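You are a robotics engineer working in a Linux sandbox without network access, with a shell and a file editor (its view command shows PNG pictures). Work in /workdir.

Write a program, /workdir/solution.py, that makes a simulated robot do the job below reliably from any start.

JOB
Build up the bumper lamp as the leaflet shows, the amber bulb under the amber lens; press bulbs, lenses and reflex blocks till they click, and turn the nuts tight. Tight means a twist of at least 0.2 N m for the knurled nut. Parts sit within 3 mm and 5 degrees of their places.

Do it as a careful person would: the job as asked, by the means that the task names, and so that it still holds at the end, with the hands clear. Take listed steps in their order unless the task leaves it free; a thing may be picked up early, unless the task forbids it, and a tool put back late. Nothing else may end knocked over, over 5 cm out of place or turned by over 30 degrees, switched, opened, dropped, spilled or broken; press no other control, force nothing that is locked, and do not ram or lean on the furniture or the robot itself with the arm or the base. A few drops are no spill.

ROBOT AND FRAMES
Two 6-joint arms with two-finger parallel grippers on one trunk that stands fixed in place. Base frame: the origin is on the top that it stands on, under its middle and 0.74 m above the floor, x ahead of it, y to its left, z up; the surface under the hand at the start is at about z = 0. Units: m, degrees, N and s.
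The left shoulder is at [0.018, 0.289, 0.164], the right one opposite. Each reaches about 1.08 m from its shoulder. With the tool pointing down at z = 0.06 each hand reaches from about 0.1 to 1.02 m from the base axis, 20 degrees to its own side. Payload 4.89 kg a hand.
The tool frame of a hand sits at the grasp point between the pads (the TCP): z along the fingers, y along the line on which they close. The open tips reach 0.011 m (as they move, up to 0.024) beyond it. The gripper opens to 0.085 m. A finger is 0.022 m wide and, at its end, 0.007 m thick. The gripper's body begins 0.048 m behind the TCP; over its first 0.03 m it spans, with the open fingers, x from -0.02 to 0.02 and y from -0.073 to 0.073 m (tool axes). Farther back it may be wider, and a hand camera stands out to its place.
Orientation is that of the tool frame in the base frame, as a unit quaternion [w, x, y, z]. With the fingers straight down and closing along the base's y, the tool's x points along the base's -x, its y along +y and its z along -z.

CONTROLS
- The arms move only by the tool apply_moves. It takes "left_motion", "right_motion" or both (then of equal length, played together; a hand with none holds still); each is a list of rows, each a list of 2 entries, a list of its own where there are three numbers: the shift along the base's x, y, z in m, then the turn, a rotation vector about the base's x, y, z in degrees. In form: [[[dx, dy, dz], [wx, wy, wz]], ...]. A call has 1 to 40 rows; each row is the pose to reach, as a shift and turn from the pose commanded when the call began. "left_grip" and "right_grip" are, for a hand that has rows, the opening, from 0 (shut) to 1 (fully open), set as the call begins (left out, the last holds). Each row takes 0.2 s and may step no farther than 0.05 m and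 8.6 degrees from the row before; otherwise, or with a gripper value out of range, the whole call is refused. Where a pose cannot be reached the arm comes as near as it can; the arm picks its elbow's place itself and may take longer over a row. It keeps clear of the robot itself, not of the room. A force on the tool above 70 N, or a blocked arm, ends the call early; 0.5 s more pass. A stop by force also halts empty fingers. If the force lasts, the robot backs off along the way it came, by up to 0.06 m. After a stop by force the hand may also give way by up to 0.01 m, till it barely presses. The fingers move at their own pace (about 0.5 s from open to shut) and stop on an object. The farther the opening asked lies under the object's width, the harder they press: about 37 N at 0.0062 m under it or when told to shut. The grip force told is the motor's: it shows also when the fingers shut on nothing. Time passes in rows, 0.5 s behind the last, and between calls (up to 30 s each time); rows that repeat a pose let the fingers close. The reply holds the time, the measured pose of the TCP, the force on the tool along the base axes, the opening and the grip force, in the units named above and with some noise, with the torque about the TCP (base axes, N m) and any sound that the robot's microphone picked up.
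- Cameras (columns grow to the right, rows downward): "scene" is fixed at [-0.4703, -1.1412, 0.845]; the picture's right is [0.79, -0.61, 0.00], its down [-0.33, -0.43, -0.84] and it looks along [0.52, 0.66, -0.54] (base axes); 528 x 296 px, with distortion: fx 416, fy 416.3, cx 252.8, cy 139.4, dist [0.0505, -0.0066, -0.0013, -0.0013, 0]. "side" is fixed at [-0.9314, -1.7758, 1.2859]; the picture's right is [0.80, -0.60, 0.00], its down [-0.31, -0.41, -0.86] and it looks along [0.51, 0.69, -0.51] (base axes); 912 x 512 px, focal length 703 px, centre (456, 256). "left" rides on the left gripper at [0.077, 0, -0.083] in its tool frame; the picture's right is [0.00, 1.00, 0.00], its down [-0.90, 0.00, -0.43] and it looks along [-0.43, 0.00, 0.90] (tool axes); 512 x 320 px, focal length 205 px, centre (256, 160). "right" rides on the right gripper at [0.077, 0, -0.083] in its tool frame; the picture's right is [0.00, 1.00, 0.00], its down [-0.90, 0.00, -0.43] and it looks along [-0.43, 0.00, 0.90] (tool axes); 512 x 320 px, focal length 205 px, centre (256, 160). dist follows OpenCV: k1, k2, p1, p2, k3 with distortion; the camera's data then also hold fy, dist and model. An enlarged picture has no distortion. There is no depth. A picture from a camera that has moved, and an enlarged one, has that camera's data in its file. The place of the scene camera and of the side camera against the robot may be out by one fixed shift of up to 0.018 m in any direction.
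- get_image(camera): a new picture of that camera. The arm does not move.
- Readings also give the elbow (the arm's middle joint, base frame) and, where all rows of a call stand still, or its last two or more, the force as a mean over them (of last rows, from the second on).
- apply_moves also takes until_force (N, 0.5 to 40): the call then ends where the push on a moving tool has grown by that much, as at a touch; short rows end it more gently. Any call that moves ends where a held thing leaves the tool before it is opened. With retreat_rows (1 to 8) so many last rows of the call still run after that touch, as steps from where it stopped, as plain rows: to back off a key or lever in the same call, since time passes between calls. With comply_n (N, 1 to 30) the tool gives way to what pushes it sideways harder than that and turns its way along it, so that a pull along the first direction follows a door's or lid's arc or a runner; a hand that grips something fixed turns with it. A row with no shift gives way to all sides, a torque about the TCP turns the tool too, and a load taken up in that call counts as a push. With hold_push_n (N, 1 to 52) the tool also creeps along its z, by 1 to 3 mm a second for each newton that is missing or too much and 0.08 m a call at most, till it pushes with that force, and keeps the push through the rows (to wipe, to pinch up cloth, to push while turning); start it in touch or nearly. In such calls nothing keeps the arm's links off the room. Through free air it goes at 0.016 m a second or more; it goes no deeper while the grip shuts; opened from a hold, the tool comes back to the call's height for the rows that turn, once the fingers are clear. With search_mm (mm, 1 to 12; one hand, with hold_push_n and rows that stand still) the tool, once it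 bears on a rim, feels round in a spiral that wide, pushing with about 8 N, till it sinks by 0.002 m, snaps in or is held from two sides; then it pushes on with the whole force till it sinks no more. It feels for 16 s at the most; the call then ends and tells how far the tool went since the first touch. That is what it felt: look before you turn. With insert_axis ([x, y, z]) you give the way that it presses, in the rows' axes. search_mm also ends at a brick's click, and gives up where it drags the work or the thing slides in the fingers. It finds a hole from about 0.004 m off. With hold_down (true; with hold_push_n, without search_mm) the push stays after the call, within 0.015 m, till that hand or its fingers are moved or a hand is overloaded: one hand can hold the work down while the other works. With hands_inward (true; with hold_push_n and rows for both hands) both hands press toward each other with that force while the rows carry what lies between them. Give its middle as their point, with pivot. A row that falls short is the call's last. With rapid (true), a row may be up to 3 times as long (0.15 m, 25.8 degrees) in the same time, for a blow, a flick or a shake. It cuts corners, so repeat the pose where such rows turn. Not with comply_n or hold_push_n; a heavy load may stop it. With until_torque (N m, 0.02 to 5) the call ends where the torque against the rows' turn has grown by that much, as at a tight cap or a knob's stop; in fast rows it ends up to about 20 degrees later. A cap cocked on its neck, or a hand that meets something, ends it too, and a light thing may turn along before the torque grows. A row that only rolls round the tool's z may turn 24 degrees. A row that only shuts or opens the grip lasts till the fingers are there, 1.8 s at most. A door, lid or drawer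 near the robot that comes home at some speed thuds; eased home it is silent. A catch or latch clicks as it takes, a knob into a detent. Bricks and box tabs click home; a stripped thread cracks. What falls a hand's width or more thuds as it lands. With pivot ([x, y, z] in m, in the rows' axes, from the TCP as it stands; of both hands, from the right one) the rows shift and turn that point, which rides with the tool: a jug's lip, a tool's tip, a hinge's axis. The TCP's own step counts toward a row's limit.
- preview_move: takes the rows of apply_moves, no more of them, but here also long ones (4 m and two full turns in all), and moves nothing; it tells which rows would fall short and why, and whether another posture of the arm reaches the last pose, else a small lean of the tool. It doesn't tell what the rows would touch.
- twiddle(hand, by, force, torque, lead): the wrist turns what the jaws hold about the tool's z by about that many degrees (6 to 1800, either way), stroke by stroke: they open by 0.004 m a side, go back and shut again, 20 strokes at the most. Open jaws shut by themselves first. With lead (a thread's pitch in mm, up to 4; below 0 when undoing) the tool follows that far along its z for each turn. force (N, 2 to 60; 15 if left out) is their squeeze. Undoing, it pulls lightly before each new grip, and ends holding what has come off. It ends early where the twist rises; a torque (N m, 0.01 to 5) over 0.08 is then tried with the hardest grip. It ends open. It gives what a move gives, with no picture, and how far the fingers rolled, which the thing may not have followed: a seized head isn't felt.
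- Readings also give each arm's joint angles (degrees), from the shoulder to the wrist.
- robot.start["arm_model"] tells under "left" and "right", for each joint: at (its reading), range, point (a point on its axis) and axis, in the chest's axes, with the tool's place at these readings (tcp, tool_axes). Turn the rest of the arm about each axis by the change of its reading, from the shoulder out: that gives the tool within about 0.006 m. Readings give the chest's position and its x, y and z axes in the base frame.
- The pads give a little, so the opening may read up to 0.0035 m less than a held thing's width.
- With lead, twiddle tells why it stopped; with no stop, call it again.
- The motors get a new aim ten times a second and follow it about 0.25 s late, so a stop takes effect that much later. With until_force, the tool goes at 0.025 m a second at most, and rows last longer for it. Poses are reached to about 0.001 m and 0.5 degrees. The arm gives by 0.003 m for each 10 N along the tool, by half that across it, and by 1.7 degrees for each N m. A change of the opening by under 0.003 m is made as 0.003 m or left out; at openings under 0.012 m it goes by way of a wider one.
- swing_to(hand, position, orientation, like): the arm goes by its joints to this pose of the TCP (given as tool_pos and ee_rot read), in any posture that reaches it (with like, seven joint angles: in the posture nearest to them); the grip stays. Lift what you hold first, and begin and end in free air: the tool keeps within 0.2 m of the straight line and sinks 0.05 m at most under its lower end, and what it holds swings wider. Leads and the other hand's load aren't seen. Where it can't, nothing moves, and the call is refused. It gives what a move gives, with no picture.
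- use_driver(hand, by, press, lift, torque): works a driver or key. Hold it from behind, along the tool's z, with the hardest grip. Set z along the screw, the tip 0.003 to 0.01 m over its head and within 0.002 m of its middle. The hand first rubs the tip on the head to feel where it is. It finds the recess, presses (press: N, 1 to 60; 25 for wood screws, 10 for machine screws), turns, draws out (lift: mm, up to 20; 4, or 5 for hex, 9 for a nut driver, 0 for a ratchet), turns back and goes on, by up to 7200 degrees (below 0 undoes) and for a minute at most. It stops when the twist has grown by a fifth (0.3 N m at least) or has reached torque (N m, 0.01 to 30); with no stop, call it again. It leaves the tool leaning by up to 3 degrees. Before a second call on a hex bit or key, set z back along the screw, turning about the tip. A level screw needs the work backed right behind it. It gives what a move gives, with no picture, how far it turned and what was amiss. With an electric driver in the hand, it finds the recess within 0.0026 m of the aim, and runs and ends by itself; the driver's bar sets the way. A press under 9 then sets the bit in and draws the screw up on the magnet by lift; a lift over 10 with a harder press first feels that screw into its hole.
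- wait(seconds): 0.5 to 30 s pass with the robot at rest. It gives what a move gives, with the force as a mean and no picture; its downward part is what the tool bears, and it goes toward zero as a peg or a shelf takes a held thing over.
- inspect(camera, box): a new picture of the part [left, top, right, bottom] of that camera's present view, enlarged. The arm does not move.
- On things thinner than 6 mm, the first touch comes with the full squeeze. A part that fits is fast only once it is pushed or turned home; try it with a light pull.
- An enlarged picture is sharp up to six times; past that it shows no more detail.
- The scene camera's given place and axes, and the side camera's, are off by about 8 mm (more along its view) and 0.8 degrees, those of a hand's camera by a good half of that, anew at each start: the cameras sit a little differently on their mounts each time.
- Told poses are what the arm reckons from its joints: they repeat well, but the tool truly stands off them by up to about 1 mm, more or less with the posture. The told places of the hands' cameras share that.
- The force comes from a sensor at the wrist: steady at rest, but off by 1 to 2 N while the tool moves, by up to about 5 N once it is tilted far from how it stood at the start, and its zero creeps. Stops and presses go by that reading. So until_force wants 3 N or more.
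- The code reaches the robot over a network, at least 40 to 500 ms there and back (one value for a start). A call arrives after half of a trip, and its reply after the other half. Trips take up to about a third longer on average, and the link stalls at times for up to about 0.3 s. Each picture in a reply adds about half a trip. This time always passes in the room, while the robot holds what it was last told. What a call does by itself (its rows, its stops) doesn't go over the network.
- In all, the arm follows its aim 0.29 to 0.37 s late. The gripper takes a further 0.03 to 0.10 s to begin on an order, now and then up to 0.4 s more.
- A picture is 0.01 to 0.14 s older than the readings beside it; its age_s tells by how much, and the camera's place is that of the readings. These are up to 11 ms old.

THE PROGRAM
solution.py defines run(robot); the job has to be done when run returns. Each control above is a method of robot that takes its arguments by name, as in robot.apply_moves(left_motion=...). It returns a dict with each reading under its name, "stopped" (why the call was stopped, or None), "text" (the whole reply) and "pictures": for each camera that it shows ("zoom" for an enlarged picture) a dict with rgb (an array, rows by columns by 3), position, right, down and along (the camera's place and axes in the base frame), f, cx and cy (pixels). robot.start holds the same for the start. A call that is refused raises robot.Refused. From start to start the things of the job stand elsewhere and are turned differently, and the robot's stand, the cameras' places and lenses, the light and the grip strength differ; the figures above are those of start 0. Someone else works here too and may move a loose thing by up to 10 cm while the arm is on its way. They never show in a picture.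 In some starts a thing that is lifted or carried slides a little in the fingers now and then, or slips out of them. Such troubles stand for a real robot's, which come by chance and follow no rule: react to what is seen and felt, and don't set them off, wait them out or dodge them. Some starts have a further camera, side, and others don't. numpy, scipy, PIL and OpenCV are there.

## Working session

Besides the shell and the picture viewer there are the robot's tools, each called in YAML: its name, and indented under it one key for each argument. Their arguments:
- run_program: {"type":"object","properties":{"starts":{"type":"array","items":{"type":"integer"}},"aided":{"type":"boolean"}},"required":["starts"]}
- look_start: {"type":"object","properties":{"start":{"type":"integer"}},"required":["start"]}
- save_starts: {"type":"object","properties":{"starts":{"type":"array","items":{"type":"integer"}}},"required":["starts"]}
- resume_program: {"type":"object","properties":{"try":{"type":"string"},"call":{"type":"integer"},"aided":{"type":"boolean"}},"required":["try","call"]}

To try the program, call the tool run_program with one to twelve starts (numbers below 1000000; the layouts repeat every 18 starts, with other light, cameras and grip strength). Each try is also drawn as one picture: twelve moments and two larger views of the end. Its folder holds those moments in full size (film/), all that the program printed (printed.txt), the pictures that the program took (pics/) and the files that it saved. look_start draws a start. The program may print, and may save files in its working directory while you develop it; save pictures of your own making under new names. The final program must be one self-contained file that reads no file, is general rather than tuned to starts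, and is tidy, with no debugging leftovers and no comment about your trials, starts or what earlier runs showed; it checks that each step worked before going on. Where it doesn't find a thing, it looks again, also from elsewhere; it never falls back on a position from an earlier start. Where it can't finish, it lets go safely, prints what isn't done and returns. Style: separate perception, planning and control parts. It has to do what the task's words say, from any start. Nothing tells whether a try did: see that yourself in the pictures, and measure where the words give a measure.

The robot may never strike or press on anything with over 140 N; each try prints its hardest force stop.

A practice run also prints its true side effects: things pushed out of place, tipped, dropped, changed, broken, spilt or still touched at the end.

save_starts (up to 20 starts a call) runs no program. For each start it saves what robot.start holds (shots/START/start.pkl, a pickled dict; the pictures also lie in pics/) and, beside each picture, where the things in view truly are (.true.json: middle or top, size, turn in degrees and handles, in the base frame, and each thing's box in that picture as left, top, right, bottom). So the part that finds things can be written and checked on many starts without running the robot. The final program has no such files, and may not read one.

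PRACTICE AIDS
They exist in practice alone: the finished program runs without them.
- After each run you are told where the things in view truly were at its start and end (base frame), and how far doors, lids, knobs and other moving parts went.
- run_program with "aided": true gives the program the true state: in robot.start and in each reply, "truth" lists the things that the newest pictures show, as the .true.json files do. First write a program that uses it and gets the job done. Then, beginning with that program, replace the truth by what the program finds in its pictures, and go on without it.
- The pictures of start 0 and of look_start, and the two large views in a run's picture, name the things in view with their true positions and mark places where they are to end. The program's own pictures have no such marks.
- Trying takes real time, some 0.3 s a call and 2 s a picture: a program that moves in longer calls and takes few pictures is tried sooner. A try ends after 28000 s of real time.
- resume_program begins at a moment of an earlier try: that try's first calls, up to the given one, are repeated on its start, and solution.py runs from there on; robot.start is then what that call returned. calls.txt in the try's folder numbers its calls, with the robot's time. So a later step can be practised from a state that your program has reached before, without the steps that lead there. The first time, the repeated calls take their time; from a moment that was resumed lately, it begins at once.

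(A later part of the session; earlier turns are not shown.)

```bash
cd /workdir; cat src/70_scout.py src/65_rig.py; cat tmp/t5.py
```

```text
SURVEY_POSES = (((0.36, 0.14, 0.34, 0, 30), (0.42, 0.16, 0.34, 0, -3), (0.42, 0.56, 0.34, 0, -3),
                 (0.36, 0.62, 0.34, 0, 30), (0.22, 0.82, 0.33, 70, 22)),
                ((0.3, -0.05, 0.34, -30, 28), (0.36, 0.36, 0.34, -20, 15), (0.36, 0.76, 0.33, -30, 20),
                 (0.08, 0.8, 0.3, 80, 25)))
HOUSING_VIEWS = ((0, 0), (0, 32), (55, 22), (-55, 22), (90, 35), (-90, 35), (0, -20), (30, 30), (-30, 30),
                 (120, 25), (-120, 25))
ALL_ROUND = [(yaw, pitch) for pitch in (22, 8, 35) for yaw in (0, 35, -35, 70, -70, 110, -110, 150, -150)]
PLAIN_FACE, PATTERNED_FACE = 0.0025, 0.012


def views_unlike(sights):
    """The directions to look from, those first that differ from the earlier lines of sight."""
    def likeness(direction):
        other = turn(Z, direction[0])[:3, :3] @ turn(Y, -direction[1])[:3, :3] @ -Z
        return -min([30] + [angle_between(other, sight) for sight in sights])

    return sorted(ALL_ROUND, key=likeness)


class Scout:
    """Looks about with the hands' cameras and keeps the world up to date."""

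    def __init__(self, rig):
        self.rig, self.world = rig, rig.world

    def wide_pictures(self, stations):
        """Wide pictures from those of the (arm, tool pose) stations that can be reached."""
        pictures = []
        for arm, tool in sorted(stations, key=lambda s: -gap_between(s[0].tool, s[0].waiting_pose)[0]):
            try:
                self.rig.travel(arm, tool, grip=FULL_OPENING)
            except Trouble:
                continue
            pictures.append(self.rig.picture(arm))
        return pictures

    def survey_pictures(self, poses):
        return self.wide_pictures([(arm, arm.mirrored(*values)) for arm in self.rig.arms for values in poses])

    def explore(self):
        """Finds the housing and the leaflet, calibrates the cameras, then finds all the rest."""
        world, pictures = self.world, []
        for poses in SURVEY_POSES:
            pictures += self.survey_pictures(poses)
            survey = Survey(pictures, world.bench())
            fits = [survey.find(kind, []) for kind in (HOUSING, LEAFLET)]
            if all(fit and fit.score > 0.4 for fit in fits):
                break
        else:
            raise Trouble("the housing or the leaflet was not found")
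        world.housing = Thing(HOUSING, fits[0].pose)
        world.things = [world.housing, Thing(LEAFLET, fits[1].pose)]
        world.unexplored = world.unexplored[1:] + [(world.housing.pose @ shift(0, -0.4, 0), np.array([1.2, 0.08, 0.11]))]
        for arm in self.rig.arms[::-1]:
            self.calibrate(arm)
        for picture in pictures:
            picture.pose = picture.told @ self.rig.arm_of(picture).camera_fix
        survey = Survey(pictures, world.bench())
        world.things = [world.housing]
        for kind in (LEAFLET, BEZEL) + PROPS:
            self.add_large(survey, kind)
        self.identify(survey)
        world.unexplored = []
        world.first_pictures, world.first_things = pictures, [Thing(thing.kind, thing.pose) for thing in world.things]

    def add_large(self, survey, kind):
        fit = survey.find(kind, self.world.things, [0.004, 0.004, 0.004, 2, 6, 5] if kind is BEZEL else ON_BENCH)
        note(kind.name, fit and (round(fit.score, 2), to_step(fit.pose)))
        if fit and fit.score > 0.3:
            self.world.things.append(Thing(kind, fit.pose))

    def calibrate(self, arm):
        housing, pictures = self.world.housing, []
        points = carry(housing.pose, rectangle(0.11, 0.045, 0.03))
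        for tool in self.rig.viewpoints(arm, points, 0.24, HOUSING_VIEWS, [housing]):
            self.rig.travel(arm, tool)
            pictures.append(self.rig.picture(arm, carry(housing.pose, corners([0.125, 0.055, 0.015], 0.02 * Z))))
            if len(pictures) >= 6:
                fix, at, agreeing = camera_fix(pictures, housing.pose)
                note("calibration", arm.hand, to_step(fix), to_step(at), agreeing)
                keep("calibration", pictures)
                if agreeing >= 5:
                    arm.camera_fix, arm.housing, housing.pose = fix, at, at
                    for picture in pictures:
                        picture.pose = picture.told @ fix
                    self.world.bay_colours = strip_colours(pictures, at)
                    note(self.world.bay_colours)
                    return
        raise Trouble(f"the {arm.hand} camera could not be calibrated")

    def go_and_see(self, points, distance, directions=ALL_ROUND, without=(), arms=None):
        """Takes a camera to where it shows the points. Returns its arm, or None if neither can."""
        middle = np.mean(points, axis=0)
        for arm in arms or sorted(self.rig.arms, key=lambda arm: np.linalg.norm(arm.tool[:2, 3] - middle[:2])):
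            for tool in itertools.islice(self.rig.viewpoints(arm, points, distance, directions, without), 3):
                try:
                    self.rig.travel(arm, tool, grip=FULL_OPENING)
                    return arm
                except Trouble:
                    continue
        return None

    def identify(self, survey, centre=None):
        """Looks closely at the survey's spots, or at those round a centre, until no part is missing."""
        world, visited = self.world, []
        if BEZEL in world.missing():
            self.add_large(survey, BEZEL)
        while set(world.missing()) - {BEZEL}:
            spots = [spot for spot in survey.spots(world.things)
                     if not world.in_stock(spot) and all(np.linalg.norm(spot - other) > 0.015 for other in visited)
                     and (centre is None or np.linalg.norm(spot - centre) < 0.16)][:len(world.missing()) + 4]
            if not spots:
                return
            visited.append(next((spot for spot in spots if self.sees_well(spot)), spots[0]))
            self.examine(visited[-1])

    def sees_well(self, spot):
        arm = self.rig.working
        view = self.rig.view(arm, arm.tool)
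        return (angle_between(view.eye - spot, Z) < 42 and arm.opening > FULL_OPENING - 0.005
                and view.shows(spot + ring(0.04, 0.01, 8), self.world.things).mean() > 0.9)

    def examine(self, spot, sought=None):
        """Notes the part that lies at a spot. Where one look leaves doubt, or a kind is sought, it looks again."""
        world, pictures, kind = self.world, [], sought
        for distance, enough in ((0.32, 0.65), (0.25, 0.55), (0.25, 0.55)):
            directions = views_unlike([spot - picture.eye for picture in pictures])
            in_view = not pictures and self.sees_well(spot)
            if not in_view and not self.go_and_see(spot + ring(0.012, 0.008, 8), distance, directions):
                break
            pictures.append(self.rig.picture(self.rig.working, spot + corners([0.048, 0.048, 0.015])))
            find = recognise(pictures[-1], spot, world.small_kinds(), world.things, world.bench())
            note("spot", spot, find and (find.thing.kind.name, find.likeness, find.seen, find.thing.pose))
            keep("spot", pictures[-1:], spot=spot, sought=sought and sought.name, known=[(t.kind.name, t.pose) for t in world.things])
            if find and find.likeness > enough and find.seen > 0.75:
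                return world.add(find.thing)
            if find and find.likeness > (0.5 if sought else 0.33):
                spot, kind = find.thing.at, sought or find.thing.kind
            if kind is None:
                return
        find = len(pictures) > 1 and recognise_fallen(pictures, spot, kind, world.things, world.bench())
        note("fallen", find and (find.thing.kind.name, find.likeness, find.seen, find.thing.pose))
        if find and find.likeness > 0.5:
            world.add(find.thing)

    def find_again(self, thing):
        """Looks for a part that is not where it was thought to be: near there first, then everywhere."""
        world, kind = self.world, thing.kind
        world.things.remove(thing)
        centre = on_top(thing.at, world.things) + 0.012 * Z
        if self.go_and_see(centre + ring(0.03, 0.02, 8), 0.36):
            self.identify(Survey([self.rig.picture(self.rig.working)], world.bench()), centre)
        self.search(kind, centre)

    def search(self, kind, centre):
        if kind in self.world.missing():
            self.search_changes(kind, centre)
        if kind in self.world.missing():
            self.search_bench(kind)

    def search_changes(self, kind, centre):
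        """Takes the first wide pictures anew, those nearest to a place first, and looks where they have changed."""
        world, pictures, visited = self.world, [], []
        order = sorted(world.first_pictures, key=lambda p: angle_between(centre - p.eye, p.pose[:3, 2] - Z)
                       + 40 * (1 - p.shows(centre + ring(0.05, 0, 12)).mean()))
        for group in (order[:3], order[3:]):
            pictures += self.wide_pictures([(self.rig.arm_of(picture), picture.tool) for picture in group])
            earlier = [min(order, key=lambda old: np.dot(gap_between(old.pose, p.pose), [1, 0.01])) for p in pictures]
            spots = Survey(pictures, world.bench()).new_spots(kind, world.things, earlier, world.first_things)
            note("changes", spots)
            keep("change", pictures + earlier, kind=kind.name, centre=centre, known=[(t.kind.name, t.pose) for t in world.things], then=[(t.kind.name, t.pose) for t in world.first_things])
            for spot in spots[:3] + [centre]:
                if not world.in_stock(spot) and all(np.linalg.norm(spot - other) > 0.012 for other in visited):
                    visited.append(spot)
                    self.examine(spot, kind)
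                if kind not in world.missing():
                    return

    def search_bench(self, kind):
        pictures = []
        for poses in SURVEY_POSES:
            pictures += self.survey_pictures(poses)
            self.identify(Survey(pictures, self.world.bench()))
            if kind not in self.world.missing():
                return

    def find_top(self, thing):
        """Tells a part's top from its bottom by the pattern on it, and turns its pose to match."""
        ripples = {}
        for end in (1, -1):
            facing = end * thing.pose[:3, 2]
            if facing[2] < -0.5 or ripples.get(1, 0) > PATTERNED_FACE:
                continue
            yaw = np.degrees(np.arctan2(-facing[1], -facing[0]))
            sideways = [(yaw + side, pitch) for side in (0, 25, -25, 45, -45) for pitch in (45, 35)]
            face = face_points(thing, end, 0.008).reshape(-1, 3)
            if self.go_and_see(face, 0.2, ALL_ROUND if facing[2] > 0.5 else sideways, [thing]):
                picture = self.rig.picture(self.rig.working, thing.corners(0.012))
                self.refit(thing, picture)
                ripples[end] = ripple(picture, thing, end)
                note("ripple", thing.kind.name, end, ripples[end])
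                keep("end", [picture], kind=thing.kind.name, at=thing.pose, e=end)
        if ripples.get(-1, PLAIN_FACE) > ripples.get(1, PLAIN_FACE):
            thing.pose = thing.pose @ turn(Y, 180)
        thing.top_known = bool(ripples)

    def refit(self, thing, picture):
        """Takes the pose of a loose part from a new picture."""
        kind, others = thing.kind, self.world.others(thing)
        fit = settled_fit(kind, thing.pose, [picture], others)
        if fit.score < 0.65:
            poses = [nudge(thing.pose, np.r_[0, 0, 0, yaw * Z]) for yaw in range(-15, 16, 5)]
            starts = scan_edges(kind.shape, poses, level_grid(0.01, 0.0015), [picture], [picture.open_pixels()], 2)
            fit = best_fit([fit] + [settled_fit(kind, at, [picture], others) for at in starts])
        keep("refit", [picture], kind=thing.kind.name, at=fit.pose, start=thing.pose, known=[(t.kind.name, t.pose) for t in others])
        note("refit", thing.kind.name, fit.score, fit.seen, step_between(thing.pose, fit.pose))
        if fit.score < 0.45:
            raise Lost(thing, "is not where it was")
        thing.pose = fit.pose

    def check_seat(self, thing):
        """Makes sure by a picture that a part which was left in its seat stands there."""
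        arm = self.rig.working
        home = self.rig.as_seen_by(arm, thing.pose)
        picture = self.rig.picture(arm, thing.corners(0.012))
        others = [other for other in self.world.others(thing) if other.fitted or other.kind is HOUSING]
        fit = fit_edges(thing.kind.shape.in_any_light(), home, [picture], [0.0015, 0.0015, 0.002, 3, 3, 3], 3 * MM, others)
        keep("seated", [picture], kind=thing.kind.name, at=fit.pose, start=home, known=[(t.kind.name, t.pose) for t in others])
        note("seated", fit.score, fit.seen, step_between(home, fit.pose))
        far, angle = gap_between(home, fit.pose)
        if fit.score < 0.4 or far > 0.007 or angle > 8:
            raise Lost(thing, "does not stand in its seat")


class Rig:
    """Both arms and the ways to move and look with them. One arm works while the other waits aside."""

    def __init__(self, robot, world):
        self.robot, self.world, self.readings = robot, world, dict(robot.start, sounds="")
        self.arms = [Arm(robot, hand, self.readings) for hand in HANDS]
        self.working = None

    def other(self, arm):
        return self.arms[1 - self.arms.index(arm)]

    def arm_of(self, picture):
        return self.arms[HANDS.index(picture.hand)]

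    def clicks(self):
        """How many parts have been heard to snap in, less those heard to pop out."""
        return self.readings["sounds"].count("snap") - self.readings["sounds"].count("pop")

    def as_seen_by(self, arm, at):
        """A pose at the housing, allowing for how that arm stands off its readings there."""
        return arm.housing @ inverse(self.world.housing.pose) @ at

    def space(self, arm, without=(), planned=True):
        """The arm's free space: with the other arm where it is, or where it is planned to wait."""
        other = self.other(arm)
        joints = other.chain.joints(other.waiting_pose)[0] if planned else other.joints
        return Space(arm.chain, other.chain, joints, self.world.boxes(without), arm.barred)

    def drive(self, arm, target, grip=None, load=np.zeros((0, 4)), without=(), onward=()):
        """Takes the tool to a pose by a free way. Near the robot itself, that and the onward poses are previewed."""
        balls = np.r_[hand_balls(arm.opening), hand_balls(arm.opening if grip is None else grip), load]
        space, goal = self.space(arm, without, False), arm.chain.joints(target)[0]
        way = None if np.isnan(goal[0]) else space.route(arm.joints, goal, balls, arm.trail)
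        poses = way and arm.along(way)
        close = space.room([target, *onward], balls)[1].min() < 0.007
        if way is None or (close and not arm.in_reach(poses + list(onward))):
            arm.barred.append(arm.chain.joints([target, *onward][-1 if way else 0])[0])
            raise NoWay(f"no free way for the {arm.hand} arm")
        arm.follow(poses, grip)
        arm.trail += way

    def stand_aside(self, arm):
        try:
            if gap_between(arm.tool, arm.waiting_pose)[0] > 0.01:
                self.drive(arm, arm.waiting_pose)
        except NoWay:
            raise Trouble(f"the {arm.hand} arm is hemmed in") from None

    def travel(self, arm, target, **options):
        self.stand_aside(self.other(arm))
        self.working = arm
        self.drive(arm, target, **options)

    def rods(self, arm, joints, other_joints):
        other = self.other(arm)
        groups = [[part[0] if part.ndim == 3 else part for part in a.chain.rods(q)]
                  for a, q in ((arm, joints), (other, other_joints))]
        return [np.concatenate(part) for part in zip(*groups, hand_rods(other.chain.tool(other_joints)[0]), MAST_RODS)]

    def view(self, arm, tool):
        """What the arm's camera would see from a tool pose."""
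        other = self.other(arm)
        rods = self.rods(arm, arm.chain.joints(tool)[0], other.chain.joints(other.waiting_pose)[0])
        return View(tool @ CAMERA_MOUNT @ arm.camera_fix, arm.focal, tool, FULL_OPENING, rods)

    def viewpoints(self, arm, points, distance, directions, without=()):
        """Those poses for (yaw, pitch) directions that the arm can take and that show the points."""
        tools = [viewpoint(np.mean(points, axis=0), distance, *direction) for direction in directions]
        things, robot = self.space(arm).room(tools, hand_balls(FULL_OPENING))
        for tool, fine in zip(tools, (things > 0.015) & (robot > 0.005)):
            if fine and self.view(arm, tool).shows(points, self.world.others(*without)).mean() > 0.85:
                yield tool

    def picture(self, arm, around=None):
        """A picture from the arm's camera; enlarged to the points, if any are given."""
        if around is None:
            data = self.robot.get_image(camera=arm.hand)["pictures"][arm.hand]
        else:
            view = View(arm.tool @ CAMERA_MOUNT @ arm.camera_fix, arm.focal, arm.tool, arm.opening, None)
            pixels = view.project(around).clip(0, WIDE_SIZE)
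            low, high = pixels.min(axis=0), pixels.max(axis=0)
            size = WIDE_SIZE * np.clip(np.max((high - low) / WIDE_SIZE), 1 / 6, 0.99)
            low = np.clip((low + high - size) / 2, 0, WIDE_SIZE - size)
            box = np.r_[low, low + size].round().astype(int).tolist()
            data = self.robot.inspect(camera=arm.hand, box=box)["pictures"]["zoom"]
        rods = self.rods(arm, arm.joints, self.other(arm).joints)
        return Picture(data, arm.camera_fix, arm.hand, arm.tool, arm.opening, rods)
from ev import *
for run,p in pics(RUNS,'held'):
    k=K[p.extra['kind']]; t=true_of(p,p.extra['start'][:3,3])
    if t is None: continue
    t0=time.time(); f=held_fit(k,p.extra['start'],p); e=(f.pose[:3,3]-t['centre'])@p.tool[:3,:3]*1e3
    s=to_step(inverse(p.tool)@f.pose@inverse(p.extra['start'])@p.tool)*U
    if np.abs(e).max()>2.2 or np.abs(s[:3]).max()>4 or abs(s[4])>2 or f.score<.55: print(run,p.extra['call'],k.name,'%.2f'%f.score,'err',e.round(1),'step',s.round(1),'%.1fs'%(time.time()-t0))
```

```bash
cd /workdir; cat src/00_head.py src/10_shape.py
```

```text
"""Builds up the rear bumper lamp: reflectors, bulbs, lenses, reflex blocks, bezel and nuts.

The file has five parts: geometry, part models, perception, planning and control; the job
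itself comes last. Lengths are in metres, angles in degrees, poses are 4 x 4 matrices.
"""
import copy
import dataclasses
import functools
import itertools
from dataclasses import dataclass, field

import cv2
import numpy as np
from scipy import ndimage
from scipy.optimize import least_squares
from scipy.spatial import ConvexHull
from scipy.spatial.transform import Rotation

MM = 0.001
HANDS = ("left", "right")
X, Y, Z = np.eye(3)


class Trouble(Exception):
    """A step did not work out; the text says what was seen or felt."""


class NoWay(Trouble):
    """A move was given up before it began."""


class Stuck(Trouble):
    """A part would not go into its seat from the grasp in which it is held."""


class Lost(Trouble):
    """A part has to be looked for."""

    def __init__(self, thing, text):
        super().__init__(f"the {thing.kind.name} {text}")
        self.thing = thing


# ======================================================================================
# Geometry
# ======================================================================================

def pose(rot=None, at=(0, 0, 0)):
    out = np.eye(4)
    if rot is not None:
        out[:3, :3] = rot
    out[:3, 3] = at
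    return out


def shift(*vector):
    return pose(at=np.ravel(vector))


def turn(axis, degrees):
    return pose(Rotation.from_rotvec(np.asarray(axis, float) * degrees, degrees=True).as_matrix())


def raised(p, height):
    return shift(0, 0, height) @ p


def inverse(p):
    return pose(p[:3, :3].T, -p[:3, :3].T @ p[:3, 3])


def carry(p, points):
    """Points given in the frame p, expressed in its parent frame."""
    return np.asarray(points) @ p[:3, :3].T + p[:3, 3]


def unit(v):
    return v / np.maximum(np.linalg.norm(v, axis=-1, keepdims=True), 1e-12)


def rotvec(rot):
    return Rotation.from_matrix(rot).as_rotvec(degrees=True)


def from_step(step):
    """The pose of a step: three shifts, then a rotation vector."""
    return pose(Rotation.from_rotvec(step[3:], degrees=True).as_matrix(), step[:3])


def to_step(p):
    return np.r_[p[:3, 3], rotvec(p[:3, :3])]


def nudge(p, step):
    """The pose p shifted along, and turned on the spot about, its parent's axes."""
    return pose(from_step(step)[:3, :3] @ p[:3, :3], p[:3, 3] + step[:3])


def step_between(a, b):
    """The step by which nudge takes a to b."""
    return np.r_[b[:3, 3] - a[:3, 3], rotvec(b[:3, :3] @ a[:3, :3].T)]


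def gap_between(a, b):
    """How far apart two poses are: (metres, degrees)."""
    step = step_between(a, b)
    return np.linalg.norm(step[:3]), np.linalg.norm(step[3:])


def line_of_poses(a, b, stride, swing):
    """Evenly spaced poses from a (left out) to b."""
    far, angle = gap_between(a, b)
    count = max(1, int(np.ceil(max(far / stride, angle / swing))))
    step = step_between(a, b)
    return [nudge(a, step * k / count) for k in range(1, count + 1)]


def angle_between(u, v):
    return np.degrees(np.arccos(np.clip(unit(u) @ unit(v), -1, 1)))


def corners(half, centre=(0, 0, 0)):
    return np.array(list(itertools.product((-1, 1), repeat=3))) * np.asarray(half) + centre


def ring(radius, z, count=32):
    a = np.arange(count) * 2 * np.pi / count
    return np.c_[radius * np.cos(a), radius * np.sin(a), np.full(count, z)]


def rectangle(half_x, half_y, z, centre=(0, 0)):
    return np.array([[centre[0] + i * half_x, centre[1] + j * half_y, z]
                     for i, j in ((1, 1), (-1, 1), (-1, -1), (1, -1))], float)


def rounded(half_x, half_y, radius, z):
    arc = ring(radius, z, 16) @ turn(Z, 11.25)[:3, :3].T
    radius *= np.cos(np.radians(11.25))
    return arc + np.sign(arc) * [half_x - radius, half_y - radius, 0]


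def level_grid(reach, stride):
    """Level shifts within a circle, nearest first."""
    steps = np.arange(-round(reach / stride), round(reach / stride) + 1) * stride
    grid = np.array([[x, y, 0] for x in steps for y in steps if np.hypot(x, y) <= reach + stride / 2])
    return grid[np.argsort(np.linalg.norm(grid, axis=1), kind="stable")]


def ball_grid(reach, stride):
    """Shifts within a ball, nearest first."""
    level = level_grid(reach, stride)
    grid = np.concatenate([level + z * Z for z in np.unique(level[:, 0])])
    far = np.linalg.norm(grid, axis=1)
    return grid[np.argsort(far, kind="stable")][:np.sum(far <= reach + stride / 4)]


DOWN = pose(np.diag([-1.0, 1.0, -1.0]))


def tool_at(at, yaw=0.0, lean=0.0):
    """A tool pose: fingers down, the wrist leaning away from the camera's side by lean."""
    return shift(at) @ turn(Z, yaw) @ turn(Y, lean) @ DOWN


# ======================================================================================
# Models of the things (sizes in this part are in millimetres)
# ======================================================================================

ANY, LIGHT, DARK = np.zeros(3), np.full(3, 1 / 3), np.full(3, -1 / 3)
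REDDISH, YELLOWISH, BLUISH = np.array([1, -0.5, -0.5]), np.array([0.3, 0.7, -1]), np.array([-1, 0.2, 0.8])
WARM, BRASSY = np.array([0.9, 0.2, -0.3]), np.array([0, 1.5, -1.5])


class Shape:
    """The edges by which a thing is seen. An edge's tone tells how its inner side differs in colour."""

    def __init__(self, middle=0.0):
        self.origin = middle * Z
        self.edges = np.zeros((0, 6, 3))  # start, end, the two faces' normals, inward, tone
        self.creases = np.zeros(0, bool)
        self.solids = []

    def _add(self, start, end, first, second, inward, tone, creases):
        columns = (start - self.origin) * MM, (end - self.origin) * MM, first, second, inward, tone
        self.edges = np.r_[self.edges, np.stack(np.broadcast_arrays(*columns), axis=1)]
        self.creases = np.r_[self.creases, np.full(len(start), creases)]
        return self

    def solid(self, points):
        """A convex piece that hides what lies behind it."""
        self.solids.append(np.unique(ConvexHull((points - self.origin) * MM).equations.round(7), axis=0))
        return self

    def outline(self, points, tone):
        """The outline of a convex piece, from whichever side it is seen."""
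        hull = ConvexHull(points)
        face, corner = np.nonzero(hull.neighbors > np.arange(len(hull.simplices))[:, None])
        first, second = hull.equations[face, :3], hull.equations[hull.neighbors[face, corner], :3]
        bent = np.sum(first * second, axis=1) < 0.99999
        start, end = (points[hull.simplices[face, (corner + k) % 3]][bent] for k in (1, 2))
        return self._add(start, end, first[bent], second[bent], -unit(first + second)[bent], tone, False)

    def body(self, points, tone):
        return self.outline(points, tone).solid(points)

    def window(self, points, facing, tone):
        """The rim of an opening that one looks through."""
        following = np.roll(points, -1, axis=0)
        walls = unit(np.cross(Z, following - points))
        return self._add(points, following, facing, walls, -unit(facing + walls), tone, False)

    def lines(self, start, end, facing):
        return self._add(start, end, facing, facing, unit(np.cross(facing, end - start)), ANY, True)

    def loop(self, points, facing, tone=ANY):
        """A flat closed line that shows from the side it is facing."""
        following = np.roll(points, -1, axis=0)
        inward = unit(np.cross(facing, following - points))
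        inward *= np.sign(np.sum(inward * (points.mean(axis=0) - points)))
        return self._add(points, following, facing, facing, inward, tone, True)

    def in_any_light(self):
        """The same shape for when its pale parts may be shaded, and so darker than what is behind them."""
        shape = copy.deepcopy(self)
        shape.edges[np.all(shape.edges[:, 5] == LIGHT, axis=1), 5] = ANY
        return shape


def block_of(half_x, half_y, low, high, centre=(0, 0)):
    return np.r_[rectangle(half_x, half_y, low, centre), rectangle(half_x, half_y, high, centre)]


def box_of(points):
    low, high = points.min(axis=0) * MM, points.max(axis=0) * MM
    return shift((low + high) / 2), (high - low) / 2


@dataclass(eq=False)
class Kind:
    """A sort of thing: how it looks, the boxes that it fills and the ways in which it can lie."""
    name: str
    colour: str
    shape: Shape
    boxes: list
    rests: list = field(default_factory=lambda: [np.eye(4)])
    yaws: range = range(0, 180, 10)
    pattern: float = 0.0  # the pitch of the pattern by which its top is told from its bottom

    @property
    def half(self):
        return np.max([np.abs(carry(at, corners(half))).max(axis=0) for at, half in self.boxes], axis=0)


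@dataclass(eq=False)
class Thing:
    kind: Kind
    pose: np.ndarray
    fitted: bool = False
    top_known: bool = False

    @property
    def at(self):
        return self.pose[:3, 3]

    @property
    def in_doubt(self):
        """Whether it is still open which end is the top."""
        return bool(self.kind.pattern) and not self.top_known

    def boxes(self):
        return [(self.pose @ at, half) for at, half in self.kind.boxes]

    def corners(self, margin=0.0):
        return np.concatenate([carry(at, corners(half + margin)) for at, half in self.boxes()])

    def skin(self):
        """Points all along the thing's edges."""
        start, end = self.kind.shape.edges[:, 0], self.kind.shape.edges[:, 1]
        return carry(self.pose, np.linspace(start, end, 6, endpoint=False).reshape(-1, 3))


def boxy_part(name, colour, shape, size, pattern=0.0):
    """A part whose origin is its middle and that can lie on any face; the first rest is upright."""
    half = np.array(size) * MM / 2
    rests = [shift(half[2] * Z), shift(half[1] * Z) @ turn(X, 90), shift(half[0] * Z) @ turn(Y, 90)]
    return Kind(name, colour, shape, [(np.eye(4), half)], rests, pattern=pattern * MM)


def reflector():
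    shape = Shape(10.25).outline(np.r_[block_of(25.8, 17.5, 0, 19.1), rectangle(24.7, 16.4, 20.5)], ANY)
    rings = [rectangle(25.8, 17.5, 0), rectangle(25.8, 17.5, 19.1), rectangle(24.7, 16.4, 20.5),
             rectangle(23.35, 14.9, 20.5), rectangle(11.5, 7.05, 7.4), rectangle(11.5, 7.05, 0)]
    for k in range(4):
        shape.solid(np.concatenate([points[[k - 1, k]] for points in rings]))
    shape.loop(rings[3], Z).lines(rings[3], rings[4], Z).loop(rings[4], Z).loop(rings[5], -Z, DARK)
    kind = boxy_part("reflector", "grey", shape, (51.6, 35, 20.5))
    kind.rests.append(kind.rests[0] @ turn(X, 180))
    return kind


def bulb(name, colour, tone):
    profile = ((5.5, 14), (8.9, 18), (9.95, 22), (9.95, 35), (8.1, 39.1), (5.3, 41.1), (1, 42))
    shape = Shape(21).body(np.r_[rectangle(6.8, 1.8, 0), block_of(8, 3, 1.2, 13.9)], DARK)
    shape.body(np.concatenate([ring(radius, z, 20) for radius, z in profile]), tone)
    rests = [shift(0.01 * Z) @ turn(Y, 90) @ turn(Z, roll) for roll in (0, -45, 45, 90)]
    boxes = [box_of(block_of(10, 10, -7, 21)), box_of(block_of(8, 3, -21, -7))]
    return Kind(name, colour, shape, boxes, rests, range(0, 360, 12))


def lens(colour, tone):
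    points = np.r_[rounded(27.9, 19.3, 2.1, 0.9), rounded(29.7, 21.1, 3.9, 3.5), rounded(29.7, 21.1, 3.9, 50.5),
                   rounded(28, 19.4, 2.4, 52.6), rectangle(24.5, 17, 53.7)]
    return boxy_part(colour + " lens", colour, Shape(26.75).body(points, tone), (60, 43.2, 53.5), 3.9)


def reflex_block():
    points = np.r_[block_of(10.95, 21.45, 0.3, 23.9), rectangle(8.85, 19.35, 26)]
    return boxy_part("reflex block", "red", Shape(13).body(points, REDDISH), (22, 43.2, 26), 3.0)


def nut():
    points = np.r_[ring(12.1, 0), ring(12.9, 0.8), ring(12.9, 14.2), ring(12.1, 15)]
    return Kind("nut", "brass", Shape(7.5).body(points, BRASSY), [box_of(block_of(13, 13, -7.5, 7.5))],
                [shift(0.0075 * Z)], range(1))


def bezel():
    shape = Shape(5.75).outline(np.r_[rounded(167.8, 28.9, 6, 0.2), rounded(167.8, 28.9, 6, 11.3)], DARK)
    pieces = []
    for side, z in ((-1, 0.2), (1, 11.3)):
        shape.window(rectangle(121.8, 22.55, z), side * Z, DARK)
        shape.loop(ring(4, 11.3, 12) + 150 * side * X, Z, DARK)
        pieces += [block_of(165, 3.15, 0.2, 11.3, (0, 25.75 * side)), block_of(23, 27, 0.2, 11.3, (144.8 * side, 0))]
    for piece in pieces:
        shape.solid(piece)
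    boxes = [box_of(piece - shape.origin) for piece in pieces]
    return Kind("bezel", "black", shape, boxes, [shift(0.015 * Z)], range(0, 180, 3))


BAYS, END_BAYS, STUDS = (-64, 0, 64), (-109, 109), (-150, 150)
FLOOR, RIM, SOCKET_TOP, STUD_TOP, STRIP_PLACE = 24, 30.2, 37.5, 55, (37.5, 11.1)


def housing():
    shape = Shape().body(block_of(168, 28.9, 11.1, RIM), DARK).loop(rectangle(121.7, 23.05, RIM), Z)
    shape.loop(rectangle(189.7, 50.45, 11.1, (0, 6.5)), Z).solid(block_of(189.7, 50.45, 0, 11, (0, 6.5)))
    pieces = [block_of(190, 51, 0, 11, (0, 6.5)), block_of(168, 29, 0, RIM), block_of(187, 19, 0, 25)]
    for x in BAYS:
        shape.loop(rectangle(11.1, 6.7, SOCKET_TOP, (x, 0)), Z, LIGHT)
        shape.loop(rectangle(8.3, 3.3, SOCKET_TOP - 0.2, (x, 0)), Z, DARK)
        shape.loop(rectangle(26.1, 4.6, STRIP_PLACE[1], (x, STRIP_PLACE[0])), Z, X)
        pieces.append(block_of(11.5, 7, FLOOR, SOCKET_TOP + 0.5, (x, 0)))
    for x in STUDS:
        shape.body(np.r_[ring(2.9, RIM, 12), ring(2.9, STUD_TOP, 12)] + x * X, LIGHT)
        pieces.append(block_of(3, 3, RIM, STUD_TOP, (x, 0)))
    return Kind("housing", "dark", shape, [box_of(piece) for piece in pieces], yaws=range(0, 360, 3))


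def leaflet():
    face = np.array([[210, -96.5, 0], [210, 57, 265], [-210, 57, 265], [-210, -96.5, 0]])
    slope = np.degrees(np.arctan2(153.5, 265))
    shape = Shape().loop(face, turn(X, -slope)[:3, :3] @ -Y, WARM).solid(np.r_[face, rectangle(210, 96.5, 0)])
    slab = shift(face.mean(axis=0) * MM) @ turn(X, -slope) @ shift(0.03 * Y), np.array([213, 33, 153]) * MM
    return Kind("leaflet", "white", shape, [slab, box_of(block_of(213, 25, 0, 268, (0, 75)))])


def prop(name, colour, tone, pieces):
    shape = Shape()
    for piece in pieces:
        shape.body(piece, tone)
    return Kind(name, colour, shape, [box_of(piece) for piece in pieces], yaws=range(0, 180, 5))


REFLECTOR, BLOCK, NUT, BEZEL, HOUSING, LEAFLET = reflector(), reflex_block(), nut(), bezel(), housing(), leaflet()
BULBS = CLEAR_BULB, AMBER_BULB = bulb("clear bulb", "white", LIGHT), bulb("amber bulb", "amber", YELLOWISH)
LENSES = {"white": lens("white", LIGHT), "red": lens("red", REDDISH), "amber": lens("amber", YELLOWISH)}
KIT = {REFLECTOR: 3, CLEAR_BULB: 2, AMBER_BULB: 1, **dict.fromkeys(LENSES.values(), 1), BLOCK: 2, BEZEL: 1, NUT: 2}
PROPS = (prop("parts box", "brown", YELLOWISH, [block_of(110, 60, 0, 100)]),
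         prop("bulb stand", "blue", BLUISH, [block_of(74.5, 24, 0, 4)]
              + [block_of(12.5, 8, 4, 16, (x, 0)) for x in (-50, 0, 50)]),
         prop("bezel rest", "brown", YELLOWISH, [block_of(101, 9, 0, 2)]
              + [block_of(6.5, 37.5, 0, 12, (x, 0)) for x in (-101, 101)]))


@dataclass
class Fitting:
    """How a part goes in. Heights are those of its middle: at home, and from there up."""
    height: float
    hover: float
    entry: float
    push: float
    clicks: bool = False
    let_go: tuple = (0,)


FITTINGS = {REFLECTOR: Fitting(34.3, 30, 17, 8),
            **dict.fromkeys(BULBS, Fitting(49, 28, 13, 10, True, (1.5, 3, 4.5))),
            **dict.fromkeys(LENSES.values(), Fitting(50.75, 64, 10, 10, True)),
            BLOCK: Fitting(37, 64, 10, 10, True),
            BEZEL: Fitting(36, 58, 28, 10),
            NUT: Fitting(49.3, 30, 18, 5, False, (7,))}
```

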